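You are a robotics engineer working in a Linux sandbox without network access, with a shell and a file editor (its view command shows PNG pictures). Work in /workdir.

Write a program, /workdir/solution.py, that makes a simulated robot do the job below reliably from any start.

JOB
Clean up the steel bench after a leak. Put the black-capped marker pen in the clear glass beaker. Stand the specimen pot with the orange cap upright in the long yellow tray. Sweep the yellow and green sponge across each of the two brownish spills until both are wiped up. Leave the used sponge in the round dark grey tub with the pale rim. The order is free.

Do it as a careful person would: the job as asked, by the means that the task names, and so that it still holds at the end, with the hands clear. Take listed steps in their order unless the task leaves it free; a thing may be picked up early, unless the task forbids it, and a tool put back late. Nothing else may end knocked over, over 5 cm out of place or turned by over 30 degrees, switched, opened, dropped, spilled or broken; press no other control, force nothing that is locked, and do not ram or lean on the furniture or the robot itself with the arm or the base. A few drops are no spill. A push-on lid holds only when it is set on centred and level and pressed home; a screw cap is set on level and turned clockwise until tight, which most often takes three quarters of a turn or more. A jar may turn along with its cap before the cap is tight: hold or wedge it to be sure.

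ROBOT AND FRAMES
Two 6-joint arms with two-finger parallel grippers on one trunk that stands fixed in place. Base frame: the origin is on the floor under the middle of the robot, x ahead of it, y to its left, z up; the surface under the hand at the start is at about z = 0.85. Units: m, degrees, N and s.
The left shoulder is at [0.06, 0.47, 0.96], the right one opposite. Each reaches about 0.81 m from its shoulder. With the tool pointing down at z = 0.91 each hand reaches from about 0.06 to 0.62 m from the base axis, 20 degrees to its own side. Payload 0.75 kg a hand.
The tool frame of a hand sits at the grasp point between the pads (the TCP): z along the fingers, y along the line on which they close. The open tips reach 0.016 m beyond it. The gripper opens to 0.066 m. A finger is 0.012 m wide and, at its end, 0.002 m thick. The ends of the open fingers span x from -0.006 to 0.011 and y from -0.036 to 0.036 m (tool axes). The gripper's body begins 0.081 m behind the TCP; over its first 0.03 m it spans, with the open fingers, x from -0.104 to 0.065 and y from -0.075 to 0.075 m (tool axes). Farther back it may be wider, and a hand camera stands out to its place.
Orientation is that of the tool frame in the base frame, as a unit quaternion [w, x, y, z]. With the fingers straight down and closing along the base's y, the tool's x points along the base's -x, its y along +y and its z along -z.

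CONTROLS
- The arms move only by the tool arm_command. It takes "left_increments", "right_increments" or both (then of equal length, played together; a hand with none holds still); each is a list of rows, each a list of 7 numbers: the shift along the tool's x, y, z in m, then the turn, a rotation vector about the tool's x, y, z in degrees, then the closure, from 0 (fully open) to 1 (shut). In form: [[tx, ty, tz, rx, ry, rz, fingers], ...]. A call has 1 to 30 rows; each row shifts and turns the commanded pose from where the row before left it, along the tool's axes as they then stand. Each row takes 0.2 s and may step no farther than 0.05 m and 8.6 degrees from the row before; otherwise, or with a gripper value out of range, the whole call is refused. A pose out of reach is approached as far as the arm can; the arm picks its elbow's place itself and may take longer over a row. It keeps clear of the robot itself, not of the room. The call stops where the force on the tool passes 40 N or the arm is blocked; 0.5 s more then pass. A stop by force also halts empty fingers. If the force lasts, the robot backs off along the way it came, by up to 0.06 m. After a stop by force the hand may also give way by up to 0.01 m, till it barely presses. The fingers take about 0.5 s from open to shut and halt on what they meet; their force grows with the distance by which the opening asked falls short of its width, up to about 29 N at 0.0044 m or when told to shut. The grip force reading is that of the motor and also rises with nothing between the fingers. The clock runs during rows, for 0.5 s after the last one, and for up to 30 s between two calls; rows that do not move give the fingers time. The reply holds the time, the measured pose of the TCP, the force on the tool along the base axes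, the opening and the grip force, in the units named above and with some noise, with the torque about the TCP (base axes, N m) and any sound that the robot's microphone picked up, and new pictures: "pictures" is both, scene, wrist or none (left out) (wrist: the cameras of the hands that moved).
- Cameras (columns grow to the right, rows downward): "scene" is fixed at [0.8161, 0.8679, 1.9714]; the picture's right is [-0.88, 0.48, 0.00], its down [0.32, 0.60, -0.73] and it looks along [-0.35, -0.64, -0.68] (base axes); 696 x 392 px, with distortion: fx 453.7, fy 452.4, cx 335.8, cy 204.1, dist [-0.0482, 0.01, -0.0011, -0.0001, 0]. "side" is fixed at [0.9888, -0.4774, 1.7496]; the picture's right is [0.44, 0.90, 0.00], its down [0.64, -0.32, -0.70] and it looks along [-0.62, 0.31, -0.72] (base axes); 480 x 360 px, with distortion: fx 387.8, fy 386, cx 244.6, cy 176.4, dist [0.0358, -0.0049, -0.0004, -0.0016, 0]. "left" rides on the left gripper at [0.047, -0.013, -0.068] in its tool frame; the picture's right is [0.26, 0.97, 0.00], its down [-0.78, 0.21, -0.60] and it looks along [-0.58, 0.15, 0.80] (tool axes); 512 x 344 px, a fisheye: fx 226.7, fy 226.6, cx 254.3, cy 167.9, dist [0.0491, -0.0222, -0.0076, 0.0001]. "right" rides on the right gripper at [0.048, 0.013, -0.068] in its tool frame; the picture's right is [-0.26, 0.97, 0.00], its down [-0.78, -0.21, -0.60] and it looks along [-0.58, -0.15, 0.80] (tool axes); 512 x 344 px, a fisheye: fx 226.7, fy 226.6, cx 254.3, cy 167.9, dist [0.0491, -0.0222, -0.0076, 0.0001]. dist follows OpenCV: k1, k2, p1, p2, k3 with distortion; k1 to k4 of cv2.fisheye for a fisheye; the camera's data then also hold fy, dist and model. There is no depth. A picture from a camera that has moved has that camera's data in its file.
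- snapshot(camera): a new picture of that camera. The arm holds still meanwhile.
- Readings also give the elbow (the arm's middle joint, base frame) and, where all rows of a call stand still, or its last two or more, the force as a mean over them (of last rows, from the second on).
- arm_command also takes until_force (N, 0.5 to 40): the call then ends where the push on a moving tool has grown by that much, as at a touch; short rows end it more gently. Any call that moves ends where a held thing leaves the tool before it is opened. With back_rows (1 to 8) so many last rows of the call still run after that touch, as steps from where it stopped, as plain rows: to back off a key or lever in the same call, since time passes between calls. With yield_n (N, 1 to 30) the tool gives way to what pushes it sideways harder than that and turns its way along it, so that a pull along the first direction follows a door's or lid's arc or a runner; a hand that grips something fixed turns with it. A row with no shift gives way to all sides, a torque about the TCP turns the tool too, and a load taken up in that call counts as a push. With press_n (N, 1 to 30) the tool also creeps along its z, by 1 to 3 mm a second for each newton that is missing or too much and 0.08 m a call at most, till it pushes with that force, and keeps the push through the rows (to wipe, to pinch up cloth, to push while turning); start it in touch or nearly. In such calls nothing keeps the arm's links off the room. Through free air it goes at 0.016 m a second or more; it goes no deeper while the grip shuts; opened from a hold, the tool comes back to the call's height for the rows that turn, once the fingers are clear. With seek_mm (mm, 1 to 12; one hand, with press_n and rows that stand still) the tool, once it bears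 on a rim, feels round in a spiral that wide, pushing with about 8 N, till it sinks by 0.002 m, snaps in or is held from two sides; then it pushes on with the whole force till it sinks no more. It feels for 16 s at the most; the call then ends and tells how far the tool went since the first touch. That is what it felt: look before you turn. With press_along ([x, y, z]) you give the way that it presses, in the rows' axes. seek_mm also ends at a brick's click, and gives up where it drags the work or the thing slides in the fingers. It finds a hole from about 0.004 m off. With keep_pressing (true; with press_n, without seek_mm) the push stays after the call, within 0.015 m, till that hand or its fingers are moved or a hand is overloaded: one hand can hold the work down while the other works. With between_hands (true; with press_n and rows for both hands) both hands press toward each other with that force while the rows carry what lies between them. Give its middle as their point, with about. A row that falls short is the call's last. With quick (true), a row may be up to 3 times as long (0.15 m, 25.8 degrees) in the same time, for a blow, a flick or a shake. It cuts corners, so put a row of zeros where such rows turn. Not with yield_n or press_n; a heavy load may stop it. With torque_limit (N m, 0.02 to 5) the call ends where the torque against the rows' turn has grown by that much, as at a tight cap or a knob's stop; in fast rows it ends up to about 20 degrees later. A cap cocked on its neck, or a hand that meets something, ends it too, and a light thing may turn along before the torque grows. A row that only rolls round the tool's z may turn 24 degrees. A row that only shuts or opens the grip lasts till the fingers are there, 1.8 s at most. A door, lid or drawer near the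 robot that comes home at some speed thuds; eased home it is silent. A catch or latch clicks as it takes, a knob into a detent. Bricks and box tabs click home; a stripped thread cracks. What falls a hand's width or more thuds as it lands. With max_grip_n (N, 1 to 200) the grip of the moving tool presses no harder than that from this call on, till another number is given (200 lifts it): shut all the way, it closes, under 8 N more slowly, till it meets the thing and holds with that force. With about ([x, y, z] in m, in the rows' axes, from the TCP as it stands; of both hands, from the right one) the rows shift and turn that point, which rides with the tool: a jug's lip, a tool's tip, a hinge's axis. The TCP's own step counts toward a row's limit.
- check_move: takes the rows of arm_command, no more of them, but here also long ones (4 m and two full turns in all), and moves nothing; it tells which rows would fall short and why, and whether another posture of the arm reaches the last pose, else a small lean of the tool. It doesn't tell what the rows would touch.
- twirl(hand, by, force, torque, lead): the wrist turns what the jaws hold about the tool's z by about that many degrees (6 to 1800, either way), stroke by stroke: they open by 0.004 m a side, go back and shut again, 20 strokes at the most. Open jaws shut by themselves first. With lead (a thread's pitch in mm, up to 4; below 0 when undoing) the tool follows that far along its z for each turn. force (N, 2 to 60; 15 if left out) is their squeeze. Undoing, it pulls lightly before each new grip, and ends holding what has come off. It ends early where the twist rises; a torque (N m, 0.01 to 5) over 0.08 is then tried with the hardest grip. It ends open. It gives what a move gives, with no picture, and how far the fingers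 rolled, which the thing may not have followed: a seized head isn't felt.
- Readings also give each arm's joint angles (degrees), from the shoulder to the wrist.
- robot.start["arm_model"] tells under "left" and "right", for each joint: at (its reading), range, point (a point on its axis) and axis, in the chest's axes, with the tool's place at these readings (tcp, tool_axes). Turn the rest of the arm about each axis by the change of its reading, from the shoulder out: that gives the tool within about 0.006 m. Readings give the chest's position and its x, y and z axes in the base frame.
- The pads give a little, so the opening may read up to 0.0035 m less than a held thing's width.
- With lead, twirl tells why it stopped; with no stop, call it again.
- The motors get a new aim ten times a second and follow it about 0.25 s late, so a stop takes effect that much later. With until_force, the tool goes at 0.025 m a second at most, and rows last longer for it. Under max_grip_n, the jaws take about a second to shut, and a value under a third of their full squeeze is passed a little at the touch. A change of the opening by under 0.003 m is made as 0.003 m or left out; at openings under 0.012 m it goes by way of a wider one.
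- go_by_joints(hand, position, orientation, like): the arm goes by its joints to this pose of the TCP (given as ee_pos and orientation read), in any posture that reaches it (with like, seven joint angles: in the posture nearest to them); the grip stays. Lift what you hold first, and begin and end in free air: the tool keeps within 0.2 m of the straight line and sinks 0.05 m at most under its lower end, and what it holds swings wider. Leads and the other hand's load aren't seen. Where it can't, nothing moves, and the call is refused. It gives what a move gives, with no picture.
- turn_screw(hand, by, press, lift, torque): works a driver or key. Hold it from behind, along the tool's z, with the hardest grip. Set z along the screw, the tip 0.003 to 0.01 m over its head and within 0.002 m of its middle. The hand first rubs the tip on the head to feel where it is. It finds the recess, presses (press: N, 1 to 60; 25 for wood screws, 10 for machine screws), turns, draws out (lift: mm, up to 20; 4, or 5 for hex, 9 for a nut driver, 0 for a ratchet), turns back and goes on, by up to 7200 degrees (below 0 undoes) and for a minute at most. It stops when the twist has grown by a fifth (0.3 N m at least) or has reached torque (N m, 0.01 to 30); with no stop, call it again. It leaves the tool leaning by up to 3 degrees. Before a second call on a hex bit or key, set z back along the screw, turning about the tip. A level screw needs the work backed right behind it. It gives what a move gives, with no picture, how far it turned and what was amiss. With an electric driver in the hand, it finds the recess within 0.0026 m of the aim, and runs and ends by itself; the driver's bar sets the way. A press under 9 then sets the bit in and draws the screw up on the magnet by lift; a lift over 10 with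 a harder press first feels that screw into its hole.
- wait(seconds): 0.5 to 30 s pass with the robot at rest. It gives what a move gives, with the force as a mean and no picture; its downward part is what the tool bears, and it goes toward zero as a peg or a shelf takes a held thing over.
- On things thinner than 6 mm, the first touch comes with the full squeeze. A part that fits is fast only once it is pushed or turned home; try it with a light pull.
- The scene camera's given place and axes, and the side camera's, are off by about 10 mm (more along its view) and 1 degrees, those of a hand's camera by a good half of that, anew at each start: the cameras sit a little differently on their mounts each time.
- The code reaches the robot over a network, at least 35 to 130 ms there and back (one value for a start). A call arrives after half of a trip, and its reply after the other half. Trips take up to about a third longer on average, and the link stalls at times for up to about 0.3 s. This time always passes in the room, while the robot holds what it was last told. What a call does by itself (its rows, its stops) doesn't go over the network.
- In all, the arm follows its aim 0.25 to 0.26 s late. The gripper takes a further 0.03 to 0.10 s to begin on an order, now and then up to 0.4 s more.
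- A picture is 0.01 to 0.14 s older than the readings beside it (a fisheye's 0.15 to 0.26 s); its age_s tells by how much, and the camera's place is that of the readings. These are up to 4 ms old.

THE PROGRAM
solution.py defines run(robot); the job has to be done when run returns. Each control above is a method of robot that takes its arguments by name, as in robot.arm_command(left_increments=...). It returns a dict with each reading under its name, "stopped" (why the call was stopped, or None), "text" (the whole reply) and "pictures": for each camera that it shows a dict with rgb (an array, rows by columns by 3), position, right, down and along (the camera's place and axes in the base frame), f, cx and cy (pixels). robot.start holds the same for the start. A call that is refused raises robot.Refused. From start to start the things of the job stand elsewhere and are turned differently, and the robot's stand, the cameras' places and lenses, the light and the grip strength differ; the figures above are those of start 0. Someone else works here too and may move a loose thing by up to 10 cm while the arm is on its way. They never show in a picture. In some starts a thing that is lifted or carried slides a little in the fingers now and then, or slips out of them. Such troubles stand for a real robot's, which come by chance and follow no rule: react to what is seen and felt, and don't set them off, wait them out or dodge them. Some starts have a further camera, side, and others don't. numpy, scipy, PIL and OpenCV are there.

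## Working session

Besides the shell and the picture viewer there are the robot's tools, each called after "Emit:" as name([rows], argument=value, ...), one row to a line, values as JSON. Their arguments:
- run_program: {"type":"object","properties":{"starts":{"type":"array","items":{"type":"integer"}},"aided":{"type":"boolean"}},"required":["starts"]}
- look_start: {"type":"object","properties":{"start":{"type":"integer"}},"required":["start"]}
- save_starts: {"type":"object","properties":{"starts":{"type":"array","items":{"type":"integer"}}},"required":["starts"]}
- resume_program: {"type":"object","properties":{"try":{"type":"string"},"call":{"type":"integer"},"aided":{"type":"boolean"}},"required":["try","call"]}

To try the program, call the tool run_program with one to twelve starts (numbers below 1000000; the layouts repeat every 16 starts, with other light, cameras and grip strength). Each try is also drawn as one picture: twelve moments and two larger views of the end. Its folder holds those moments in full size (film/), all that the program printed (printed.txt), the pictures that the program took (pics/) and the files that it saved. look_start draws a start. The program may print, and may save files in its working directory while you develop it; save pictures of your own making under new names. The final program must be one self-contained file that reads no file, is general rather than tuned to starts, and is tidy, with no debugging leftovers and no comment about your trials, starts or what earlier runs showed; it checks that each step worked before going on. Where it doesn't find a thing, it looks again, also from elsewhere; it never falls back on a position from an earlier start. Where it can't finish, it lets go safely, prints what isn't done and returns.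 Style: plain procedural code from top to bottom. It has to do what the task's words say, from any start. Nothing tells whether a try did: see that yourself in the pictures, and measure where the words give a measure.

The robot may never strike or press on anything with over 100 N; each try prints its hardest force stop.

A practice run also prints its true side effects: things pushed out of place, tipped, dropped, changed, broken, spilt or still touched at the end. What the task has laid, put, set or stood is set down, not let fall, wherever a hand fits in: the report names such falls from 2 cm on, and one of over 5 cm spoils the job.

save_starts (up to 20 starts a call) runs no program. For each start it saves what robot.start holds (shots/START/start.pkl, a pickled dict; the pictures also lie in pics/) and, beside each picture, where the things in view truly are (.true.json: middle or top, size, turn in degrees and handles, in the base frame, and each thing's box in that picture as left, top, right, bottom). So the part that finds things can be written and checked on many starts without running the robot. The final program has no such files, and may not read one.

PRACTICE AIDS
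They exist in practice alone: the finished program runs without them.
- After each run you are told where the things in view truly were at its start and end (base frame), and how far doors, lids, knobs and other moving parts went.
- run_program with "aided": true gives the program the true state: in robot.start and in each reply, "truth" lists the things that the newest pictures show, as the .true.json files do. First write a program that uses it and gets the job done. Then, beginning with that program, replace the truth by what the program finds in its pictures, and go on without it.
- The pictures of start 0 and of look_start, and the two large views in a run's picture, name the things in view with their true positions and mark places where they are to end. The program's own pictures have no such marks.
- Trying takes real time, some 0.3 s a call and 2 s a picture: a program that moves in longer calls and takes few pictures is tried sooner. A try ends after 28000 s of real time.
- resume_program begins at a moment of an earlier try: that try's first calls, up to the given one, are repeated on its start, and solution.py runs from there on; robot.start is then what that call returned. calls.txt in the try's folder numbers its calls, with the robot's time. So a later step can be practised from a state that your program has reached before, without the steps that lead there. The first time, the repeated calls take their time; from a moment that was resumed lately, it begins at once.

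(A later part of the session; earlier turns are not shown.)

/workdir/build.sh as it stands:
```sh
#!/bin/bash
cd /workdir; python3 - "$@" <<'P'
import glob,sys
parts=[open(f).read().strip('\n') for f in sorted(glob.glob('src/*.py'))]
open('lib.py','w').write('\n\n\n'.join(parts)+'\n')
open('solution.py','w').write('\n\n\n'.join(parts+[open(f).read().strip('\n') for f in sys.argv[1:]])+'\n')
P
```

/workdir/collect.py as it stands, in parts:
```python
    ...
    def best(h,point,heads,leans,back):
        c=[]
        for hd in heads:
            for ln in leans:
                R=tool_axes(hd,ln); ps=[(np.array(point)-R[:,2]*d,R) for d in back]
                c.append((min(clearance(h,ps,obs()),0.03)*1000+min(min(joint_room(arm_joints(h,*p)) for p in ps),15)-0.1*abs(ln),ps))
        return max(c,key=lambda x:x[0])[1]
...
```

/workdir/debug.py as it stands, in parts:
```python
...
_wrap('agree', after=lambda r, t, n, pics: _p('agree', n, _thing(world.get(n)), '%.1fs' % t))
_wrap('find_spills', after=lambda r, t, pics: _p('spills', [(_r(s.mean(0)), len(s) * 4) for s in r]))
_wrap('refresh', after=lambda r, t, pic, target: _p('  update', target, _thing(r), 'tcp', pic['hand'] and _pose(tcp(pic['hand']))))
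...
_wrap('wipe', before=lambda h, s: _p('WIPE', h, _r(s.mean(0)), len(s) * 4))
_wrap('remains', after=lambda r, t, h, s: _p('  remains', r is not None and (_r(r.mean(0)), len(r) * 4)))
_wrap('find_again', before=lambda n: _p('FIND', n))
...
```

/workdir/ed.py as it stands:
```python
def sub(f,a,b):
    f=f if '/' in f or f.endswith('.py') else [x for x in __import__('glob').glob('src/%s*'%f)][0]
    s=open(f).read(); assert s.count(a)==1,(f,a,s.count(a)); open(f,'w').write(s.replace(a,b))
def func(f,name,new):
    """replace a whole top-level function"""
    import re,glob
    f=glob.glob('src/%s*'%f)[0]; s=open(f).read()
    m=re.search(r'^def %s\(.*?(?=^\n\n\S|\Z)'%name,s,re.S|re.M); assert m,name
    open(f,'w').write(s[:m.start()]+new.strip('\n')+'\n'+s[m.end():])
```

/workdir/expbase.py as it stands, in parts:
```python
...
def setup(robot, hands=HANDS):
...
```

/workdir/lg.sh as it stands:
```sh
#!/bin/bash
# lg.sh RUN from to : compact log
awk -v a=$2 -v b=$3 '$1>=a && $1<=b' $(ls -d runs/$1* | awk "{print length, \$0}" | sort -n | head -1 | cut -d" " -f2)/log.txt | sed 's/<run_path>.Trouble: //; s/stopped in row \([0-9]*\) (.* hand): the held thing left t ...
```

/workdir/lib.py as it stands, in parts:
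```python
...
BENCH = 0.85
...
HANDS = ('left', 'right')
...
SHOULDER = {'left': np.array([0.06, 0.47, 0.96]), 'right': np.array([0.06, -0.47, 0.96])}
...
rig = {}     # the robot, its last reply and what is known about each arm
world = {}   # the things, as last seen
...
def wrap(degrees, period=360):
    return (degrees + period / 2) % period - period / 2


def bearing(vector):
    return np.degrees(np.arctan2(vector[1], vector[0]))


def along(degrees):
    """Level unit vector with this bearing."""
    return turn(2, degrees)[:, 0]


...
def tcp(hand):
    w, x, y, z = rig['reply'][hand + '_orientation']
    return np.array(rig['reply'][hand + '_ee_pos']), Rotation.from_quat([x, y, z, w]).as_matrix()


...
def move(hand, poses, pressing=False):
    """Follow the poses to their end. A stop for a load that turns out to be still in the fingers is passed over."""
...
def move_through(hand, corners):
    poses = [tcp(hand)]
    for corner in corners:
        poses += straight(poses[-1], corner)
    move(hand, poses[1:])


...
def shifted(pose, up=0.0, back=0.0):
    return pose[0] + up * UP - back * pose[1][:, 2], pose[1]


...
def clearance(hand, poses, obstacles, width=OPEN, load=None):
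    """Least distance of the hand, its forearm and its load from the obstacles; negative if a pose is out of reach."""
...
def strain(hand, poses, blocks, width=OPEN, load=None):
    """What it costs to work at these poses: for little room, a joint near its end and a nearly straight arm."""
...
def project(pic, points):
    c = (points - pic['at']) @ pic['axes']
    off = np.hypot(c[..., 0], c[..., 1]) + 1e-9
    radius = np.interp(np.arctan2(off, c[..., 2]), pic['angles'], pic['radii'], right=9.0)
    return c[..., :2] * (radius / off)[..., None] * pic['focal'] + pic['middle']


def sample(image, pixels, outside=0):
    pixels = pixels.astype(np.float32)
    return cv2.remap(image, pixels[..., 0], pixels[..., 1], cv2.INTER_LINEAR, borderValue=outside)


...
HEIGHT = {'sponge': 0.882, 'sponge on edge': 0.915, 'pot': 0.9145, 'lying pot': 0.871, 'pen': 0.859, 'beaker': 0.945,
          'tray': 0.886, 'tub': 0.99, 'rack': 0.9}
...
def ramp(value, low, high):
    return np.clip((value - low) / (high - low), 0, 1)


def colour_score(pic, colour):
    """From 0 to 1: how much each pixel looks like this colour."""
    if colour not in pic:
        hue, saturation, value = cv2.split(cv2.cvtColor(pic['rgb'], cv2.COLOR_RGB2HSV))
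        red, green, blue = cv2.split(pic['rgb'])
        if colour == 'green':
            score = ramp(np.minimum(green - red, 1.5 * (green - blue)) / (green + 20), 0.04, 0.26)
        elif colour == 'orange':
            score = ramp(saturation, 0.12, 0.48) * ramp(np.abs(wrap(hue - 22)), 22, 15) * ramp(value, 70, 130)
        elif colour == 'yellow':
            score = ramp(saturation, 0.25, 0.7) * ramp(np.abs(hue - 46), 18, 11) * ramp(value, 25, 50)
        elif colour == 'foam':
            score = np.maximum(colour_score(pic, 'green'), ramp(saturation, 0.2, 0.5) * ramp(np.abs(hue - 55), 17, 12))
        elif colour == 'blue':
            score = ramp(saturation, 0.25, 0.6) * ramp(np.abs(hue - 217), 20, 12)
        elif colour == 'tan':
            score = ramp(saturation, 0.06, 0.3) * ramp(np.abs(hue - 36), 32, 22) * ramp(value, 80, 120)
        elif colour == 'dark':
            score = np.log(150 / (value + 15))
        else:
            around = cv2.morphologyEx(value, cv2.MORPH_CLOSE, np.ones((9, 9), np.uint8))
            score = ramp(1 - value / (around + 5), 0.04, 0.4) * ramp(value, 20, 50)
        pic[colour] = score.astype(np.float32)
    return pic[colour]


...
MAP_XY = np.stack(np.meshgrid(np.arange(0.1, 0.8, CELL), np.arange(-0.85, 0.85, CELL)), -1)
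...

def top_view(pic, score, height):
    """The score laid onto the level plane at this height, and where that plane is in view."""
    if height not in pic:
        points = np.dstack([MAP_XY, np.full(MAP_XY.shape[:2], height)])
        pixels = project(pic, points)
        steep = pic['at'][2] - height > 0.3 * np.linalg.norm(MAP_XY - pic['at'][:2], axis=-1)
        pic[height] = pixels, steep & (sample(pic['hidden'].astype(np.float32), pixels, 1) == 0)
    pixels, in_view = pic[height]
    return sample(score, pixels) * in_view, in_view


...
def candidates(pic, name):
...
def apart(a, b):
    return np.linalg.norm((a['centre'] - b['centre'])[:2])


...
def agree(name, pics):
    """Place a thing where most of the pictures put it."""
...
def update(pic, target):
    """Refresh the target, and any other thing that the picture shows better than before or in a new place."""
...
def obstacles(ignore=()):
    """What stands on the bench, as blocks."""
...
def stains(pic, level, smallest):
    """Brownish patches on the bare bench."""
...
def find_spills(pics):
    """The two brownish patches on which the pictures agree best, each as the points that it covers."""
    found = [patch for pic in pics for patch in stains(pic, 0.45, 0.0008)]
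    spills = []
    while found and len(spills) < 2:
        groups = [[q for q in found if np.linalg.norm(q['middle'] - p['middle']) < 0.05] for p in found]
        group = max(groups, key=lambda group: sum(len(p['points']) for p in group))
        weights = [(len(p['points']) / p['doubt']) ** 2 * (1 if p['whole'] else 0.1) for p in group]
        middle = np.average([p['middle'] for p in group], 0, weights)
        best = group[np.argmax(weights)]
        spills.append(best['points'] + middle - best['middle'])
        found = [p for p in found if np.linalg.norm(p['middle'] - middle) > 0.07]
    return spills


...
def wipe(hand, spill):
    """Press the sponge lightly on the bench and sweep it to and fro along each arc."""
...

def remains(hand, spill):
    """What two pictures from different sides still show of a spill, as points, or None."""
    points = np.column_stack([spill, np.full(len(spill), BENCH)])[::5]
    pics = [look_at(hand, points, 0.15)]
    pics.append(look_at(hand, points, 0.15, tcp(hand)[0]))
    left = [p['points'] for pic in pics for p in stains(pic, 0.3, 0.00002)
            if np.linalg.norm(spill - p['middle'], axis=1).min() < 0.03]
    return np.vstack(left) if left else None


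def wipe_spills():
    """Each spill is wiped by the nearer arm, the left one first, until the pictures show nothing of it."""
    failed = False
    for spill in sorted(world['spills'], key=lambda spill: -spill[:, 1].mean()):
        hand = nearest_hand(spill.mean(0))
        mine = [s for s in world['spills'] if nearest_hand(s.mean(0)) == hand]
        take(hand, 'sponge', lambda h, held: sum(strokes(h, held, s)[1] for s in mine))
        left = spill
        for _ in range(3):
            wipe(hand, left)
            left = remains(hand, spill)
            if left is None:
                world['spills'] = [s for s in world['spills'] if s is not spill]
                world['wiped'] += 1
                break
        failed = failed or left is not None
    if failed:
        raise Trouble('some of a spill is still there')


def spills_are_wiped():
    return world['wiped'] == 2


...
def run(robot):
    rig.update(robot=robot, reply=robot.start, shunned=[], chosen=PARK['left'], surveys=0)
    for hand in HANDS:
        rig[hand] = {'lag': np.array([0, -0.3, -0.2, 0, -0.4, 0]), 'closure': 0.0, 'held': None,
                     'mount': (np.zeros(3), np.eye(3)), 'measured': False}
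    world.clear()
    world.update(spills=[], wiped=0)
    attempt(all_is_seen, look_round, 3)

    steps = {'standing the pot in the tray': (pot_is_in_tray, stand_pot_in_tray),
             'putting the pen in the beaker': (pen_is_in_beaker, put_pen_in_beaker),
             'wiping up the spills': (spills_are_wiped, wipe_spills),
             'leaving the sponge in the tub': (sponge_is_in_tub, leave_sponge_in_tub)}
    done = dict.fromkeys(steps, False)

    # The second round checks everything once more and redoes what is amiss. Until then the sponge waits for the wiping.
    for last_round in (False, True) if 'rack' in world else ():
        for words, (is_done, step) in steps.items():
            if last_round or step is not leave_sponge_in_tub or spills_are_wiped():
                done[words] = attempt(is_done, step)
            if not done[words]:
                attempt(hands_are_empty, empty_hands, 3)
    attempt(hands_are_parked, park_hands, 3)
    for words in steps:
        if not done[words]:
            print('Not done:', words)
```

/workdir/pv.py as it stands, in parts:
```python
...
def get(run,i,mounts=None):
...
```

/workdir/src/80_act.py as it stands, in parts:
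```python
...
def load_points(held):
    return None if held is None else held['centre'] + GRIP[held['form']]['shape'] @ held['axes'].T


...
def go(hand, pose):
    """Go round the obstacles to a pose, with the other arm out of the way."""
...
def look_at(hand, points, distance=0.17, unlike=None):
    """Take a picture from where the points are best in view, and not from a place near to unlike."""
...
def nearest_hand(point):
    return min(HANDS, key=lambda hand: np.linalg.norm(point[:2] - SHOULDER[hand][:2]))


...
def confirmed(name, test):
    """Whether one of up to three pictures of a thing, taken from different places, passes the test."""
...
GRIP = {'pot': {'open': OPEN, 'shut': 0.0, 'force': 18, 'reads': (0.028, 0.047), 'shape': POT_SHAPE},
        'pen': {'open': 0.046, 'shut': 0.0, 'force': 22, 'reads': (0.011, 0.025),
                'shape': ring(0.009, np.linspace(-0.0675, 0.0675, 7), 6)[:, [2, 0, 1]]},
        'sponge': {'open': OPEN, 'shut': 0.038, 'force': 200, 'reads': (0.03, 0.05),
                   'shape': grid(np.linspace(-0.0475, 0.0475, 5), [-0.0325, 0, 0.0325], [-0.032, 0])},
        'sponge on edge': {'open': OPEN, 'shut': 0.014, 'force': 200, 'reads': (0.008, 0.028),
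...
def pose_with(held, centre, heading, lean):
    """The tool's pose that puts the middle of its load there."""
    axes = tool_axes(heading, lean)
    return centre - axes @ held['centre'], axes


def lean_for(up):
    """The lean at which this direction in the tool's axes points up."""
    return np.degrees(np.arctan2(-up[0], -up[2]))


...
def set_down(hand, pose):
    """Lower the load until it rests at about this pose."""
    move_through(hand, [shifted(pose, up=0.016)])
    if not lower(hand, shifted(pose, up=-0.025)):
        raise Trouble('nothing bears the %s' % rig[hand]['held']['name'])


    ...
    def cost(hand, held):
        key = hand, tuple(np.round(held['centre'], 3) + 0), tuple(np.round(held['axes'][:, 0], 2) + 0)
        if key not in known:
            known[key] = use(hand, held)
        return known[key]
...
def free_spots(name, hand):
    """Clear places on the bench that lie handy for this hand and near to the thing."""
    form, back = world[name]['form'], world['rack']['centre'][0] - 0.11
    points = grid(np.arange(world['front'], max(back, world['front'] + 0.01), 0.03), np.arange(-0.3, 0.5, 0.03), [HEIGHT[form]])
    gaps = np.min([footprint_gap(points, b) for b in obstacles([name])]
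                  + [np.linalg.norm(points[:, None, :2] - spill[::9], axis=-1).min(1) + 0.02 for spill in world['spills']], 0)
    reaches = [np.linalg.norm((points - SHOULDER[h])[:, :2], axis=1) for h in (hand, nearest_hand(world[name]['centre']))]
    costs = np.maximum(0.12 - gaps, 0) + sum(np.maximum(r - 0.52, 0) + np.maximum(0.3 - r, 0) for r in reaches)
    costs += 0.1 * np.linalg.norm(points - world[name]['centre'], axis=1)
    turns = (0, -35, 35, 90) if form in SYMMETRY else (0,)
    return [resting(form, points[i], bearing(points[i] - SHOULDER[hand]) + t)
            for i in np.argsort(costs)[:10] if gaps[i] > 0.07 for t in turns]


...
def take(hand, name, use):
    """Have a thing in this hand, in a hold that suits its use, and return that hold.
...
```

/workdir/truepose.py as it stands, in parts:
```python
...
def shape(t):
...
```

```bash
cd /workdir; python3 - <<'E'
from ed import *
sub('60','''            score = ramp(saturation, 0.12, 0.48) * ramp(np.abs(wrap(hue - 22)), 22, 15) * ramp(value, 70, 130)
''','''            score = ramp(saturation, 0.12, 0.48) * ramp(np.abs(wrap(hue - 22)), 22, 15) * ramp(value, 70, 130)
            bleached = ramp(np.abs(saturation - 0.35), 0.25, 0.1) * ramp(np.abs(hue - 40), 17, 12)
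            score = np.maximum(score, bleached * ramp(value / value.max(), 0.95, 0.98))
''')
func('60','top_view','''def top_view(pic, score, height):
    """The score laid onto the level plane at this height, and where that plane is in view."""
    pixels = project(pic, np.dstack([MAP_XY, np.full(MAP_XY.shape[:2], height)]))
    steep = pic['at'][2] - height > 0.3 * np.linalg.norm(MAP_XY - pic['at'][:2], axis=-1)
    in_view = steep & (sample(pic['hidden'].astype(np.float32), pixels, 1) == 0)
    return sample(score, pixels) * in_view, in_view
''')
E
./build.sh debug.py; cat > t14.py <<'E'
import numpy as np,lib as S,time
from pv import get
for i in (20,25,30,31,35):
    p=get('022_start1',i); t=time.time()
    print(i,[(f['centre'].round(3).tolist(),round(f['support'],2),round(f['in_view'],2)) for f in S.candidates(p,'pot') if f['support']>0.4],time.time()-t)
E
python3 t14.py; time python3 ev2.py pot
```

```text
20 [([0.355, -0.081, 0.915], np.float64(0.96), np.float64(1.0)), ([0.355, -0.081, 0.914], np.float64(0.96), np.float64(1.0)), ([0.355, -0.081, 0.914], np.float64(0.96), np.float64(1.0)), ([0.355, -0.081, 0.914], np.float64(0.94), np.float64(1.0))] 0.22713780403137207
25 [([0.356, -0.083, 0.917], np.float64(0.86), np.float64(1.0)), ([0.356, -0.083, 0.917], np.float64(0.86), np.float64(1.0)), ([0.356, -0.083, 0.917], np.float64(0.86), np.float64(1.0)), ([0.356, -0.083, 0.917], np.float64(0.88), np.float64(1.0))] 0.1738731861114502
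30 [([0.353, -0.079, 0.912], np.float64(0.98), np.float64(1.0)), ([0.448, -0.102, 0.895], np.float64(0.62), np.float64(1.0)), ([0.353, -0.08, 0.911], np.float64(0.96), np.float64(1.0)), ([0.447, -0.1, 0.896], np.float64(0.62), np.float64(1.0)), ([0.353, -0.079, 0.912], np.float64(0.98), np.float64(1.0)), ([0.353, -0.079, 0.912], np.float64(0.98), np.float64(1.0))] 0.21878981590270996
31 [([0.353, -0.08, 0.912], np.float64(1.0), np.float64(1.0)), ([0.353, -0.08, 0.913], np.float64(1.0), np.float64(1.0)), ([0.353, -0.08, 0.912], np.float64(1.0), np.float64(1.0)), ([0.352, -0.08, 0.912], np.float64(1.0), np.float64(1.0))] 0.2427361011505127
35 [([0.43, 0.468, 0.925], np.float64(0.98), np.float64(1.0)), ([0.43, 0.468, 0.925], np.float64(0.98), np.float64(1.0)), ([0.43, 0.468, 0.925], np.float64(0.98), np.float64(1.0)), ([0.43, 0.468, 0.925], np.float64(0.99), np.float64(1.0)), ([0.43, 0.468, 0.925], np.float64(0.98), np.float64(1.0))] 0.22922086715698242
== pot tp 75 miss 0 []
  tp support pct [0.95  0.975 0.975 0.988 1.   ] 47  err xy/z mm [ 6.378 13.888 26.746] [-11.623  -4.884   0.68    3.723  11.341]
  scene [(1.0, [6.0, -15.0, -0.0]), (1.0, [-24.0, 8.0, -0.0]), (0.97, [7.0, -23.0, 1.0]), (1.0, [21.0, 7.0, -0.0]), (1.0, [13.0, -12.0, 0.0])]
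  fp start4 19 survey sup 0.90 view 1.00 range 0.50 [0.428 0.068 0.954] {}
  fp start1 3 survey sup 0.90 view 1.00 range 0.46 [0.379 0.124 0.932] {}
  fp start1 3 survey sup 0.89 view 1.00 range 0.46 [0.379 0.123 0.932] {}
  fp start13 3 survey sup 0.86 view 0.95 range 0.50 [0.425 0.078 0.935] {}
  fp start4 19 survey sup 0.85 view 1.00 range 0.50 [0.426 0.072 0.957] {}
  fp start4 19 survey sup 0.85 view 1.00 range 0.50 [0.427 0.071 0.956] {}
real	0m24.935s
user	0m47.604s
sys	0m1.228s
```

```bash
cd /workdir; python3 - <<'E'
from ed import *
func('90','strokes','''def clear_arc(hand, held, radius, bearings, twist):
    """The longest run of poses that carries the sponge round the shoulder over these bearings, clear of the things."""
    lean, blocks, load = lean_for(held['axes'][:, 2]), obstacles(['sponge']), load_points(held)
    runs = [[]]
    for angle in np.arange(bearings.min() - 1.5 / radius, bearings.max() + 2 / radius, 0.5 / radius):
        centre = np.r_[(SHOULDER[hand] + radius * along(angle))[:2], HEIGHT[held['form']]]
        pose = pose_with(held, centre, angle + twist, lean)
        if clearance(hand, [pose], blocks, GRIP[held['form']]['shut'], load) > 0.012:
            runs[-1].append(pose)
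        else:
            runs.append([])
    return max(runs, key=len)


def swept(held, arc, points):
    """Which of the points the middle part of the sponge passes over."""
    under = [np.abs((points - (place + axes @ held['centre'])[:2]) @ (axes @ held['axes'])[:2, :2]) for place, axes in arc]
    return (np.array(under) < [0.036, 0.015]).all(-1).any(0)


def strokes(hand, held, points):
    """Arcs side by side that cover the points, and their cost. The hand turns for what it can't get at otherwise."""
    arcs, total, count = [], 0.0, len(points)
    for twist in (0, -40, 40, -80, 80):
        offsets = points - SHOULDER[hand][:2]
        radii, wiped = np.linalg.norm(offsets, axis=1), np.zeros(len(points), bool)
        width = 0.035 - 0.02 * abs(twist) / 80
        half = max(np.ptp(radii) / 2 - 0.6 * width, 0.008)
        for radius in (radii.min() + radii.max()) / 2 + np.linspace(-half, half, 2 + int(half / width)):
            arc = clear_arc(hand, held, radius, bearing(offsets.T), twist)
            if len(arc) > 2 and swept(held, arc, points).any():
                arcs.append(arc)
                total += strain(hand, arc[:1], []) + abs(twist) / 40
                wiped |= swept(held, arc, points)
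        points = points[~wiped]
        if not len(points):
            break
    return arcs, total + 40 * len(points) / count
''')
func('90','wipe','''def wipe(hand, points):
    """Press the sponge lightly on the bench and sweep it to and fro along each arc."""
    for arc in strokes(hand, rig[hand]['held'], points)[0]:
        go(hand, shifted(arc[0], up=0.03))
        set_down(hand, arc[0])
        depth = tcp(hand)[0][2] - arc[0][0][2] - 0.004
        poses = [shifted(pose, up=depth) for pose in arc[:-1:2] + arc[-1:]]
        for stroke in (poses, poses[-2::-1], poses[1:], poses[-2::-1]):
            move(hand, stroke, pressing=True)
        move_through(hand, [shifted(poses[0], up=0.035)])
''')
func('90','remains','''def remains(hand, spill):
    """The points at which pictures from different sides still show something of a spill."""
    unseen = points = np.column_stack([spill, np.full(len(spill), BENCH)])[::5]
    left = [spill[:0]]
    for count in range(5):
        pic = look_at(hand, points if count < 2 else unseen, 0.15, tcp(hand)[0] if count else None)
        left += [p['points'] for p in stains(pic, 0.3, 0.00002) if np.linalg.norm(spill - p['middle'], axis=1).min() < 0.03]
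        glare = pic['rgb'].min(-1) > max(0.97 * pic['rgb'].max(), 200)
        unseen = unseen[sample(np.float32(pic['hidden'] | glare), project(pic, unseen)[None], 1)[0] > 0]
        if count and len(unseen) < 0.03 * len(points):
            break
    return np.vstack(left)
''')
func('90','wipe_spills','''def wipe_spills():
    """One pass over what is left of each spill, by the nearer arm, the left one first."""
    spills = sorted([spill for spill in world['spills'] if len(spill['left'])], key=lambda spill: -spill['left'][0, 1])
    for hand in HANDS:
        mine = [spill for spill in spills if nearest_hand(spill['points'].mean(0)) == hand]
        if mine:
            take(hand, 'sponge', lambda h, held: sum(strokes(h, held, spill['left'][::3])[1] for spill in mine))
        for spill in mine:
            wipe(hand, spill['left'])
            spill['left'] = remains(hand, spill['points'])
''')
sub('90',"    return world['wiped'] == 2\n","    return len(world['spills']) == 2 and not any(len(spill['left']) for spill in world['spills'])\n")
sub('90',"    world.update(spills=[], wiped=0)\n","    world['spills'] = []\n")
sub('75',"        spills.append(best['points'] + middle - best['middle'])\n","        points = best['points'] + middle - best['middle']\n        spills.append({'points': points, 'left': points})\n")
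sub('75','each as the points that it covers."""','each as the points that it covers and those left to wipe."""')
sub('80',"""                  + [np.linalg.norm(points[:, None, :2] - spill[::9], axis=-1).min(1) + 0.02 for spill in world['spills']], 0)
""","""                  + [np.linalg.norm(points[:, None, :2] - spill['left'][::9], axis=-1).min(1, initial=1) + 0.02
                     for spill in world['spills']], 0)
""")
sub('90',"""             'putting the pen in the beaker': (pen_is_in_beaker, put_pen_in_beaker),
             'wiping up the spills': (spills_are_wiped, wipe_spills),
             'leaving the sponge in the tub': (sponge_is_in_tub, leave_sponge_in_tub)}
""","""             'wiping up the spills': (spills_are_wiped, wipe_spills),
             'leaving the sponge in the tub': (sponge_is_in_tub, leave_sponge_in_tub),
             'putting the pen in the beaker': (pen_is_in_beaker, put_pen_in_beaker)}
""")
E
sed -i "s/_p('spills', \[(_r(s.mean(0)), len(s) \* 4) for s in r\])/_p('spills', [(_r(s['points'].mean(0)), len(s['points']) * 4) for s in r])/; s/r is not None and (_r(r.mean(0)), len(r) \* 4)/len(r) and (_r(r.mean(0)), len(r) * 4)/" debug.py; ./build.sh debug.py; ls shots/0 shots/0/pics; python3 - <<'E'
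import json,glob
t=json.load(open(glob.glob('/workdir/shots/0/pics/*scene.true.json')[0]))
print(json.dumps(t)[:2500])
E
```

```text
shots/0:
pics
start.pkl

shots/0/pics:
000_left.json
000_left.png
000_left.true.json
000_right.json
000_right.png
000_right.true.json
000_scene.json
000_scene.png
000_scene.true.json
000_side.json
000_side.png
000_side.true.json
{"time_s": 0.0, "things": [{"name": "marker pen", "centre": [0.412, 0.147, 0.859], "size": [0.135, 0.02, 0.018], "yaw": 177.0, "tilt": 0, "foot_top_z": [0.85, 0.868], "box": [316, 274, 358, 294]}, {"name": "lab beaker", "centre": [0.447, 0.298, 0.897], "size": [0.075, 0.071, 0.095], "yaw": 23.0, "tilt": 0, "foot_top_z": [0.85, 0.945], "box": [339, 299, 366, 339]}, {"name": "specimen pot", "centre": [0.305, -0.13, 0.884], "size": [0.036, 0.034, 0.068], "yaw": 90.0, "tilt": 0, "foot_top_z": [0.85, 0.918], "box": [320, 208, 331, 220]}, {"name": "drip tray", "top": [0.296, 0.364, 0.854], "size": [0.234, 0.05], "yaw": -81.0}, {"name": "sponge", "centre": [0.322, 0.069, 0.866], "corners": [[0.29, 0.112, 0.853], [0.294, 0.023, 0.853], [0.354, 0.026, 0.853], [0.35, 0.115, 0.879]], "top_z": 0.882, "box": [335, 239, 366, 270]}, {"name": "waste tub", "centre": [0.393, -0.514, 0.92], "size": [0.216, 0.211, 0.14], "yaw": -9.0, "tilt": 0, "foot_top_z": [0.85, 0.99], "box": [230, 121, 287, 177]}, {"name": "pot cap", "centre": [0.305, -0.13, 0.915], "size": [0.042, 0.042, 0.013], "yaw": 90.0, "tilt": 0, "foot_top_z": [0.908, 0.921], "box": [319, 200, 332, 210]}, {"name": "tube cap", "centre": [0.567, 0.152, 0.948], "size": [0.018, 0.018, 0.014], "yaw": -99.0, "tilt": 0, "foot_top_z": [0.941, 0.955], "box": [287, 283, 293, 291]}, {"name": "tube cap", "centre": [0.567, 0.188, 0.948], "size": [0.018, 0.018, 0.014], "yaw": -110.0, "tilt":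 0, "foot_top_z": [0.941, 0.955], "box": [292, 292, 299, 300]}, {"name": "tube cap", "centre": [0.603, 0.116, 0.948], "size": [0.018, 0.018, 0.014], "yaw": -66.0, "tilt": 0, "foot_top_z": [0.941, 0.955], "box": [269, 279, 276, 287]}, {"name": "yellow drip tray", "centre": [0.296, 0.366, 0.871], "size": [0.243, 0.056, 0.042], "yaw": -81.0, "tilt": 0, "foot_top_z": [0.85, 0.892], "box": [375, 284, 451, 359]}, {"name": "sample tube", "centre": [0.567, 0.152, 0.903], "size": [0.016, 0.016, 0.098], "yaw": -99.0, "tilt": 0, "foot_top_z": [0.854, 0.952], "box": [287, 290, 294, 300]}, {"name": "tube cap", "centre": [0.603, 0.188, 0.948], "size": [0.018, 0.018, 0.014], "yaw": -77.0, "tilt": 0, "foot_top_z": [0.941, 0.955], "box": [280, 297, 287, 306]}, {"name": "sample tube", "centre": [0.567, 0.188, 0.903], "size": [0.016, 0.016, 0.098], "yaw": -110.0, "tilt": 0, "foot_top_z": [0.854, 0.952], "box": [293, 299, 300, 309]}, {"name": "tube cap", "centre": [0.603, 0.224, 0.948], "size": [0.018, 0.018, 0.014], "yaw": -88.0, "tilt": 0, "foot_top_z": [0.941
```

```bash
cd /workdir; python3 - <<'E'
import json,os
for s in range(20):
    T={}
    for cam in ('left','right','side','scene'):
        f='shots/%d/pics/000_%s.true.json'%(s,cam)
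        if os.path.exists(f):
            for t in json.load(open(f))['things']: T[t['name']]=t
    print(s,[k for k in T if any(w in k for w in('tray','pen','beaker','pot','tub','sponge')) and 'tube' not in k])
E
```

```text
0 ['marker pen', 'lab beaker', 'specimen pot', 'drip tray', 'sponge', 'waste tub', 'pot cap', 'yellow drip tray']
1 ['marker pen', 'lab beaker', 'specimen pot', 'drip tray', 'sponge', 'waste tub', 'pot cap']
2 ['marker pen', 'lab beaker', 'specimen pot', 'drip tray', 'sponge', 'waste tub', 'pot cap']
3 ['marker pen', 'lab beaker', 'specimen pot', 'drip tray', 'sponge', 'waste tub']
4 ['marker pen', 'lab beaker', 'specimen pot', 'drip tray', 'sponge', 'waste tub', 'pot cap', 'yellow drip tray']
5 ['marker pen', 'lab beaker', 'specimen pot', 'drip tray', 'sponge', 'waste tub', 'pot cap']
6 ['marker pen', 'lab beaker', 'specimen pot', 'drip tray', 'sponge', 'waste tub']
7 ['marker pen', 'lab beaker', 'specimen pot', 'drip tray', 'sponge', 'waste tub', 'pot cap', 'yellow drip tray']
8 ['marker pen', 'lab beaker', 'specimen pot', 'drip tray', 'sponge', 'waste tub', 'pot cap', 'yellow drip tray']
9 ['marker pen', 'lab beaker', 'specimen pot', 'drip tray', 'sponge', 'waste tub']
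10 ['marker pen', 'lab beaker', 'specimen pot', 'drip tray', 'sponge', 'waste tub', 'pot cap', 'yellow drip tray']
11 ['marker pen', 'lab beaker', 'specimen pot', 'drip tray', 'sponge', 'waste tub']
12 ['marker pen', 'lab beaker', 'specimen pot', 'drip tray', 'sponge', 'waste tub', 'pot cap']
13 ['marker pen', 'lab beaker', 'specimen pot', 'drip tray', 'sponge', 'waste tub', 'yellow drip tray', 'pot cap']
14 ['marker pen', 'lab beaker', 'specimen pot', 'drip tray', 'sponge', 'waste tub']
15 ['marker pen', 'lab beaker', 'specimen pot', 'drip tray', 'sponge', 'waste tub', 'pot cap']
16 ['marker pen', 'lab beaker', 'specimen pot', 'drip tray', 'sponge', 'waste tub', 'pot cap', 'yellow drip tray']
17 ['marker pen', 'lab beaker', 'specimen pot', 'drip tray', 'sponge', 'waste tub', 'pot cap']
18 ['marker pen', 'lab beaker', 'specimen pot', 'drip tray', 'sponge', 'waste tub', 'pot cap', 'yellow drip tray']
19 ['marker pen', 'lab beaker', 'specimen pot', 'drip tray', 'sponge', 'waste tub']
```

```bash
cd /workdir; sed -i "s/('pot','pot cap'),('tray','yellow drip tray')/('pot','specimen pot'),('tray','drip tray')/; s/np.array(T\[k\]\['centre'\]),T\[k\]/np.array(T[k].get('centre',T[k].get('top'))),T[k]/" t15.py; time python3 t15.py
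```

```text
 0 |  l 0.0 r 0.0 r[0.43, -0.22] 2:0.0,2:0.0,2:2.0 r[0.39, -0.05] 2:0.9,2:0.0,2:3.8 |  l 0.0 r 0.0 r 2:0.0,2:0.0,2:2.0 r 2:0.9,2:0.0,2:3.8 | pen 1.3
 1 |  l 0.0 r inf r[0.47, -0.18] 2:0.0,2:0.0,3:4.3 r[0.44, -0.01] 1:24.3,2:0.1,2:0.5 |  l 0.0 r inf r 2:0.0,2:0.0,3:4.3 r 1:24.3,2:0.1,2:0.5 | pen 0.3
 2 |  l 0.0 r inf r[0.47, -0.17] 4:2.0,4:2.0,4:inf r[0.44, -0.01] 1:inf,3:5.9,3:3.2 |  l 1.1 r inf r 4:2.0,4:2.0,4:inf r 1:inf,2:0.2,2:0.4 | pen 1.3
 3 |  l 0.0 r 3.1 r[0.4, -0.18] 3:1.0,3:1.0,3:3.0 r[0.37, -0.01] 2:inf,4:5.1,4:7.5 |  l 1.1 r 3.1 r 3:1.0,3:1.0,3:3.0 r 2:inf,2:0.0,2:2.4 | pen 12.1
 4 |  l 0.9 r inf r[0.5, -0.06] 1:34.9,2:0.1,2:0.3 r[0.53, -0.23] 8:11.7,8:11.6,7:11.6 |  l 0.9 r inf r 1:34.9,2:0.1,2:0.3 r 8:11.7,8:11.6,7:11.6 | pen inf
 5 |  l 0.0 r 1.5 r[0.35, -0.01] 2:3.9,2:0.0,2:2.9 r[0.38, -0.18] 4:2.0,4:2.0,4:4.0 |  l 0.0 r 1.5 r 2:3.9,2:0.0,2:2.9 r 4:2.0,4:2.0,4:4.0 | pen 12.7
 6 |  l 0.0 r 3.3 r[0.38, -0.17] 3:1.0,4:2.0,5:7.0 r[0.35, -0.01] 2:3.7,2:0.0,2:3.0 |  l 0.0 r 3.3 r 3:1.0,4:2.0,5:7.0 r 2:3.7,2:0.0,2:3.0 | pen 4.9
 7 |  l 0.0 r 1.6 r[0.49, -0.26] 3:1.0,6:6.0,3:inf r[0.46, -0.1] 2:1.4,2:0.0,2:3.1 |  l 0.0 r 1.6 r 3:1.0,6:6.0,3:inf r 2:1.4,2:0.0,2:3.1 | pen 1.0
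 8 |  l 0.0 r inf l[0.72, 0.32] 0:40.0,0:40.0,2:7.4 r[0.42, -0.21] 2:0.0,2:0.0,2:2.0 |  l 3.3 r inf l 0:40.0,0:40.0,2:7.4 r 2:0.0,2:0.0,2:2.0 | pen 0.3
 9 |  l 0.0 r inf l[0.36, 0.05] 2:0.0,2:0.0,2:inf r[0.39, -0.13] 2:0.0,2:0.0,3:inf |  l 0.0 r inf l 2:0.0,2:0.0,2:inf r 2:0.0,2:0.0,3:inf | pen 1.3
10 |  l 5.5 r inf r[0.37, -0.21] 2:0.0,2:0.0,3:3.0 l[0.26, 0.45] 6:inf,6:33.6,6:inf |  l inf r inf r 2:0.0,2:0.0,3:3.0 l 6:inf,6:33.6,6:inf | pen 1.3
11 |  l 0.0 r 0.0 r[0.37, -0.15] 2:0.0,2:0.0,4:4.0 l[0.35, 0.02] 3:8.5,3:7.5,3:inf |  l 0.0 r 0.0 r 2:0.0,2:0.0,4:4.0 l 2:0.6,2:0.0,2:inf | pen 0.3
12 |  l 0.3 r inf r[0.43, -0.13] 4:2.0,4:2.0,3:4.2 l[0.4, 0.04] 2:2.7,2:0.0,2:3.0 |  l 1.8 r inf r 4:2.0,4:2.0,3:4.2 l 2:2.7,2:0.0,2:3.0 | pen 0.9
13 |  l 0.2 r inf r[0.48, -0.1] 1:8.0,4:2.0,4:3.7 l[0.45, 0.07] 2:inf,2:0.0,2:2.4 |  l 0.2 r inf r 1:8.0,4:2.0,4:3.7 l 2:inf,2:0.0,2:2.4 | pen 0.3
14 |  l 0.0 r inf l[0.35, 0.0] 2:inf,2:0.0,2:2.6 r[0.38, -0.16] 2:0.0,2:0.0,4:4.0 |  l 0.0 r inf l 2:inf,2:0.0,2:2.6 r 2:0.0,2:0.0,4:4.0 | pen 0.3
15 |  l 0.6 r inf r[0.4, -0.17] 3:1.0,3:1.0,3:3.0 r[0.37, -0.01] 1:14.5,6:8.6,6:9.6 |  l 6.9 r inf r 3:1.0,3:1.0,3:3.0 r 1:14.5,2:0.0,2:2.3 | pen 10.6
real	0m9.150s
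user	0m17.424s
sys	0m0.277s
```

```bash
cd /workdir; python3 - <<'E'
from ed import *
sub('90',"total += strain(hand, arc[:1], []) + abs(twist) / 40","total += min(strain(hand, arc[:1], []), 8) + abs(twist) / 40")
sub('90',"""    steps = {'standing the pot in the tray': (pot_is_in_tray, stand_pot_in_tray),
             'wiping up the spills': (spills_are_wiped, wipe_spills),
             'leaving the sponge in the tub': (sponge_is_in_tub, leave_sponge_in_tub),
             'putting the pen in the beaker': (pen_is_in_beaker, put_pen_in_beaker)}
    done = dict.fromkeys(steps, False)
""","""    steps = [('standing the pot in the tray', pot_is_in_tray, stand_pot_in_tray),
             ('putting the pen in the beaker', pen_is_in_beaker, put_pen_in_beaker),
             ('wiping up the spills', spills_are_wiped, wipe_spills),
             ('leaving the sponge in the tub', sponge_is_in_tub, leave_sponge_in_tub)]
    if 'sponge' in world and 'beaker' in world and apart(world['sponge'], world['beaker']) < 0.18:
        steps.append(steps.pop(1))     # sticking out of the beaker, the pen would bar the way to the sponge
    done = {words: False for words, _, _ in steps}
""")
sub('90',"for words, (is_done, step) in steps.items():","for words, is_done, step in steps:")
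sub('90',"    for words in steps:\n        if not done","    for words in done:\n        if not done")
E
./build.sh debug.py; python3 - <<'E'
import t15,lib as S
print([round(float(S.apart(W['sponge'],W['beaker'])),3) for W in (dict(t15.setup(s)) for s in range(16))])
E
```

```text
[0.261, 0.227, 0.138, 0.138, 0.221, 0.214, 0.188, 0.23, 0.134, 0.229, 0.11, 0.394, 0.161, 0.202, 0.342, 0.115]
```

Emit:
run_program(starts=[4,10,11,15])

```text
start 4: the program ran to its end; ended at 591 s after 486 calls; force stops 0; side effects: none; picture: runs/023_start4/film.png
truly, at the start (base frame, m): marker pen middle [0.574, 0.113, 0.859], turned -39.0 degrees; lab beaker middle [0.555, 0.263, 0.897], turned 62.0 degrees; specimen pot middle [0.405, -0.13, 0.884], turned 90.0 degrees; drip tray top [0.455, 0.293, 0.854], turned 87.0 degrees; sponge middle [0.425, 0.084, 0.866]; waste tub middle [0.488, -0.411, 0.92], turned 79.0 degrees; pot cap middle [0.405, -0.13, 0.915], turned 90.0 degrees; yellow drip tray middle [0.455, 0.292, 0.871], turned 87.0 degrees
truly, at the end (base frame, m): marker pen middle [0.559, 0.25, 0.921], turned 109.0 degrees; lab beaker middle [0.555, 0.263, 0.897], turned 62.0 degrees; specimen pot middle [0.457, 0.285, 0.888], turned 99.0 degrees; drip tray top [0.455, 0.293, 0.854], turned 87.0 degrees; sponge middle [0.483, -0.418, 0.87]; waste tub middle [0.488, -0.411, 0.92], turned 79.0 degrees; pot cap middle [0.457, 0.285, 0.919], turned 99.0 degrees; yellow drip tray middle [0.455, 0.292, 0.871], turned 87.0 degrees; wire loop middle [0.682, -0.472, 0.96], turned 90.0 degrees; wire loop middle [0.682, -0.428, 0.96], turned 90.0 degrees; pot cap middle [0.67, 0.63, 0.915], turned -85.0 degrees; loop stand middle [0.675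, -0.45, 0.872], turned -90.0 degrees
truly, parts that move: turntable disc turns from 0 (shut) to 360 (open) degrees: 0 at the start, 0 to 0 on the way, 0 at the end; top bench unit drawer slides from 0 (shut) to 475 (open) mm: 0 at the start, 0 to 0 on the way, 0 at the end; second bench unit drawer slides from 0 (shut) to 475 (open) mm: 0 at the start, 0 to 0 on the way, 0 at the end; steriliser switch turns from 0 (shut) to 90 (open) degrees: 0 at the start, 0 to 0 on the way, 0 at the end; block heater switch turns from 0 (shut) to 90 (open) degrees: 0 at the start, 0 to 0 on the way, 0 at the end; incubator switch turns from 0 (shut) to 90 (open) degrees: 0 at the start, 0 to 0 on the way, 0 at the end; incubator door turns from 0 (shut) to 110 (open) degrees: 0 at the start, 0 to 0 on the way, 0 at the end
Trouble: the tub is not where it was
Trouble: the tub is not where it was

start 10: the program ran to its end; ended at 434 s after 352 calls; force stops 0; side effects: none; picture: runs/023_start10/film.png
truly, at the start (base frame, m): marker pen middle [0.458, 0.051, 0.859], turned -179.0 degrees; lab beaker middle [0.286, 0.232, 0.897], turned -60.0 degrees; specimen pot middle [0.255, -0.13, 0.884], turned 90.0 degrees; drip tray top [0.31, 0.363, 0.854], turned 16.0 degrees; sponge middle [0.31, 0.125, 0.866]; waste tub middle [0.333, -0.574, 0.92], turned 56.0 degrees; pot cap middle [0.255, -0.13, 0.915], turned 90.0 degrees; yellow drip tray middle [0.308, 0.363, 0.871], turned 16.0 degrees; pot cap middle [0.52, 0.63, 0.915], turned -85.0 degrees; white tube rack middle [0.535, 0.36, 0.875], turned -90.0 degrees; specimen pot middle [0.52, 0.63, 0.884], turned -85.0 degrees; tube cap middle [0.553, 0.224, 0.948], turned -88.0 degrees; tube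 cap middle [0.517, 0.188, 0.948], turned -110.0 degrees; petri dish lid middle [0.54, -0.15, 0.861], turned -90.0 degrees; blood agar dish middle [0.54, -0.15, 0.857], turned -90.0 degrees; petri dish lid middle [0.535, -0.035, 0.861], turned -65.0 degrees
truly, at the end (base frame, m): marker pen middle [0.302, 0.231, 0.921], turned 12.0 degrees; lab beaker middle [0.286, 0.232, 0.897], turned -60.0 degrees; specimen pot middle [0.306, 0.361, 0.888], turned 39.0 degrees; drip tray top [0.31, 0.363, 0.854], turned 16.0 degrees; sponge middle [0.34, -0.583, 0.87]; waste tub middle [0.333, -0.574, 0.92], turned 56.0 degrees; pot cap middle [0.306, 0.361, 0.919], turned 39.0 degrees; wire loop middle [0.532, -0.472, 0.96], turned 90.0 degrees; wire loop middle [0.532, -0.428, 0.96], turned 90.0 degrees; yellow drip tray middle [0.308, 0.363, 0.871], turned 16.0 degrees; loop stand middle [0.525, -0.45, 0.872], turned -90.0 degrees; pot cap middle [0.52, 0.63, 0.915], turned -85.0 degrees; white tube rack middle [0.535, 0.36, 0.875], turned -90.0 degrees; specimen pot middle [0.52, 0.63, 0.884], turned -85.0 degrees; incubator switch middle [0.6, -0.7, 1.111], turned to 0.0 degrees (shut 0.0, open 90.0); turntable disc middle [0.54, -0.29, 0.877], turned to 0.0 degrees (shut 0.0, open 360.0)
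truly, parts that move: turntable disc turns from 0 (shut) to 360 (open) degrees: 0 at the start, 0 to 0 on the way, 0 at the end; incubator switch turns from 0 (shut) to 90 (open) degrees: 0 at the start, 0 to 0 on the way, 0 at the end; steriliser switch turns from 0 (shut) to 90 (open) degrees: 0 at the start, 0 to 0 on the way, 0 at the end; incubator door turns from 0 (shut) to 110 (open) degrees: 0 at the start, 0 to 0 on the way, 0 at the end
Trouble: the sponge slipped out of the fingers

start 11: the program ran to its end; ended at 450 s after 341 calls; force stops 0; side effects: none; picture: runs/023_start11/film.png
truly, at the start (base frame, m): marker pen middle [0.38, 0.13, 0.859], turned -88.0 degrees; lab beaker middle [0.384, 0.421, 0.897], turned -174.0 degrees; specimen pot middle [0.255, -0.08, 0.884], turned 90.0 degrees; drip tray top [0.286, 0.41, 0.854], turned 88.0 degrees; sponge middle [0.242, 0.053, 0.866]; waste tub middle [0.336, -0.535, 0.92], turned 47.0 degrees; tube cap middle [0.517, 0.202, 0.948], turned -99.0 degrees; wire loop middle [0.531, -0.422, 0.96], turned 90.0 degrees; tube cap middle [0.517, 0.238, 0.948], turned -110.0 degrees; wire loop middle [0.531, -0.378, 0.96], turned 90.0 degrees; tube cap middle [0.553, 0.166, 0.948], turned -66.0 degrees; tube cap middle [0.553, 0.238, 0.948], turned -77.0 degrees; tube cap middle [0.553, 0.274, 0.948], turned -88.0 degrees; incubator switch middle [0.6, -0.65, 1.111], turned to 0.0 degrees (shut 0.0, open 90.0); sample tube middle [0.517, 0.202, 0.903], turned -99.0 degrees; sample tube middle [0.517, 0.238, 0.903], turned -110.0 degrees
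truly, at the end (base frame, m): marker pen middle [0.385, 0.406, 0.92], turned 94.0 degrees; lab beaker middle [0.384, 0.421, 0.897], turned -174.0 degrees; specimen pot middle [0.289, 0.4, 0.888], turned -146.0 degrees; drip tray top [0.286, 0.41, 0.854], turned 88.0 degrees; sponge middle [0.334, -0.527, 0.87]; waste tub middle [0.338, -0.533, 0.92], turned 48.0 degrees; pot cap middle [0.289, 0.4, 0.919], turned -146.0 degrees; yellow drip tray middle [0.286, 0.408, 0.871], turned 88.0 degrees; wire loop middle [0.531, -0.422, 0.96], turned 90.0 degrees; wire loop middle [0.531, -0.378, 0.96], turned 90.0 degrees; incubator switch middle [0.6, -0.65, 1.111], turned to 0.0 degrees (shut 0.0, open 90.0); white tube rack middle [0.535, 0.41, 0.875], turned -90.0 degrees; loop stand middle [0.525, -0.4, 0.872], turned -90.0 degrees; tube cap middle [0.553, 0.274, 0.948], turned -88.0 degrees; tube cap middle [0.517, 0.238, 0.948], turned -110.0 degrees; pot cap middle [0.52, 0.68, 0.915], turned -85.0 degrees
truly, parts that move: incubator switch turns from 0 (shut) to 90 (open) degrees: 0 at the start, 0 to 0 on the way, 0 at the end; turntable disc turns from 0 (shut) to 360 (open) degrees: 0 at the start, 0 to 0 on the way, 0 at the end; incubator door turns from 0 (shut) to 110 (open) degrees: 0 at the start, 0 to 0 on the way, 0 at the end; steriliser switch turns from 0 (shut) to 90 (open) degrees: 0 at the start, 0 to 0 on the way, 0 at the end

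start 15: the program ran to its end; ended at 588 s after 498 calls; force stops 0; side effects: none; picture: runs/023_start15/film.png
truly, at the start (base frame, m): marker pen middle [0.425, 0.1, 0.859], turned -91.0 degrees; lab beaker middle [0.385, 0.254, 0.897], turned 36.0 degrees; specimen pot middle [0.255, -0.08, 0.884], turned 90.0 degrees; drip tray top [0.328, 0.411, 0.854], turned 18.0 degrees; sponge middle [0.325, 0.156, 0.866]; waste tub middle [0.333, -0.477, 0.92], turned -27.0 degrees; wire loop middle [0.531, -0.422, 0.96], turned 90.0 degrees; pot cap middle [0.255, -0.08, 0.915], turned 90.0 degrees; wire loop middle [0.531, -0.378, 0.96], turned 90.0 degrees; tube cap middle [0.517, 0.202, 0.948], turned -99.0 degrees; incubator switch middle [0.6, -0.65, 1.111], turned to 0.0 degrees (shut 0.0, open 90.0); tube cap middle [0.517, 0.238, 0.948], turned -110.0 degrees; tube cap middle [0.553, 0.166, 0.948], turned -66.0 degrees; loop stand middle [0.525, -0.4, 0.872], turned -90.0 degrees; sample tube middle [0.517, 0.202, 0.903], turned -99.0 degrees; tube cap middle [0.553, 0.238, 0.948], turned -77.0 degrees
truly, at the end (base frame, m): marker pen middle [0.375, 0.241, 0.921], turned 65.0 degrees; lab beaker middle [0.385, 0.253, 0.897], turned 36.0 degrees; specimen pot middle [0.342, 0.412, 0.888], turned -103.0 degrees; drip tray top [0.328, 0.411, 0.854], turned 18.0 degrees; sponge middle [0.33, -0.468, 0.87]; waste tub middle [0.333, -0.477, 0.92], turned -27.0 degrees; pot cap middle [0.342, 0.412, 0.919], turned -103.0 degrees; yellow drip tray middle [0.327, 0.41, 0.871], turned 18.0 degrees; wire loop middle [0.531, -0.422, 0.96], turned 90.0 degrees; wire loop middle [0.531, -0.378, 0.96], turned 90.0 degrees; incubator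 switch middle [0.6, -0.65, 1.111], turned to 0.0 degrees (shut 0.0, open 90.0); loop stand middle [0.525, -0.4, 0.872], turned -90.0 degrees; white tube rack middle [0.535, 0.41, 0.875], turned -90.0 degrees; tube cap middle [0.553, 0.274, 0.948], turned -88.0 degrees; tube cap middle [0.517, 0.238, 0.948], turned -110.0 degrees; pot cap middle [0.52, 0.68, 0.915], turned -85.0 degrees
truly, parts that move: incubator switch turns from 0 (shut) to 90 (open) degrees: 0 at the start, 0 to 0 on the way, 0 at the end; turntable disc turns from 0 (shut) to 360 (open) degrees: 0 at the start, 0 to 0 on the way, 0 at the end; incubator door turns from 0 (shut) to 110 (open) degrees: 0 at the start, 0 to 0 on the way, 0 at the end; block heater switch turns from 0 (shut) to 90 (open) degrees: 0 at the start, 0 to 0 on the way, 0 at the end; steriliser switch turns from 0 (shut) to 90 (open) degrees: 0 at the start, 0 to 0 on the way, 0 at the end
```

```bash
cd /workdir; cat > sm.sh <<'E'
#!/bin/bash
# sm.sh RUN : summary of each try of a run
for d in runs/$1_*; do echo "== $d"; W=${W:-110} ./lg.sh $(basename $d) 0 9999 | grep -E "WIPE|remains|TROUBLE|PUT|PICK|FIND|END.*False|agree.*None|confirmed.*False|clings True" | sed 's/ yaw.*//' | tr '\n' ';' | sed 's/; /;/g'; echo; tail -1 $d/log.txt; done
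E
chmod +x sm.sh; ./sm.sh 023; ls runs/023_start4 runs/023_start4/film
```

```text
== runs/023_start10
 32.7 PICK left pot [0.260,-0.122,0.914];108.6 PICK left sponge [0.310,0.132,0.882];139.5 TROUBLE the sponge slipped out of the fingers;143.9 FIND sponge;152.9 PICK left sponge [0.311,0.123,0.882];182.4 PUT left 1 [0.280,0.03,0.882];199.8 PICK right sponge [0.282,0.026,0.882];235.3 WIPE right [0.348,-0.040] 4704 (p43);281.2 remains 0 (p46);281.2 WIPE right [0.378,-0.208] 5012;336.5 remains 0 (p50);364.3 PICK left pen [0.452,0.059,0.859];
 433.9 END park_hands True cpu 0 real 1261
== runs/023_start11
 36.6 PICK left pot [0.247,-0.065,0.914];130.8 PICK left pen [0.378,0.133,0.859];207.7 PICK left sponge [0.232,0.074,0.882];242.8 WIPE left [0.350,0.013] 4760 (p32);301.6 remains 0 (p37);301.6 PUT left 40 [0.252,-0,0.882];317.4 PICK right sponge [0.250,0.000,0.882];353.4 WIPE right [0.372,-0.15] 4820 (p46);404.2 remains 0 (p49);
 450.2 END park_hands True cpu 0 real 1232
== runs/023_start15
 35.4 PICK left pot [0.260,-0.084,0.914];113.4 PICK left sponge [0.333,0.149,0.882];143.8 PUT left 1 [0.280,-0,0.882];158.9 PICK right sponge [0.279,-0.000,0.882];196.4 WIPE right [0.369,-0.008] 4948 (p31);327.2 remains 0 (p36);327.2 WIPE right [0.385,-0.171] 5056;449.4 remains 0 (p41);480.5 PICK left pen [0.435,0.095,0.859];508.8 PUT left 1 [0.340,0.09,0.859];521.5 PICK left pen [0.340,0.090,0.859];
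 588.2 END park_hands True cpu 0 real 1815
== runs/023_start4
 33.9 PICK left pot [0.397,-0.132,0.914];111.4 PICK left pen [0.575,0.103,0.859];146.6 PUT left 1 [0.537,0.48,0.859];162.9 PICK left pen [0.538,0.479,0.859];221.9 PICK left sponge [0.425,0.077,0.882];257.8 PUT left 1 [0.417,0.03,0.882];272.7 PICK right sponge [0.417,0.027,0.882];310.7 WIPE right [0.494,-0.060] 4304 (p43);360.4 remains 0 (p45);360.4 WIPE right [0.522,-0.226] 5820;505.1 remains 0 (p48);511.8 TROUBLE the tub is not where it was;511.8 FIND tub;534.5 TROUBLE the tub is not where it was;536.6 FIND tub;
 590.8 END park_hands True cpu 0 real 1781
runs/023_start4:
calls.txt
film
film.png
log.txt
pics
pics.pkl
printed.txt
solution.py

runs/023_start4/film:
00_0s.png
01_25s.png
02_66s.png
03_89s.png
04_117s.png
05_152s.png
06_203s.png
07_252s.png
08_311s.png
09_384s.png
10_500s.png
11_591s.png
```

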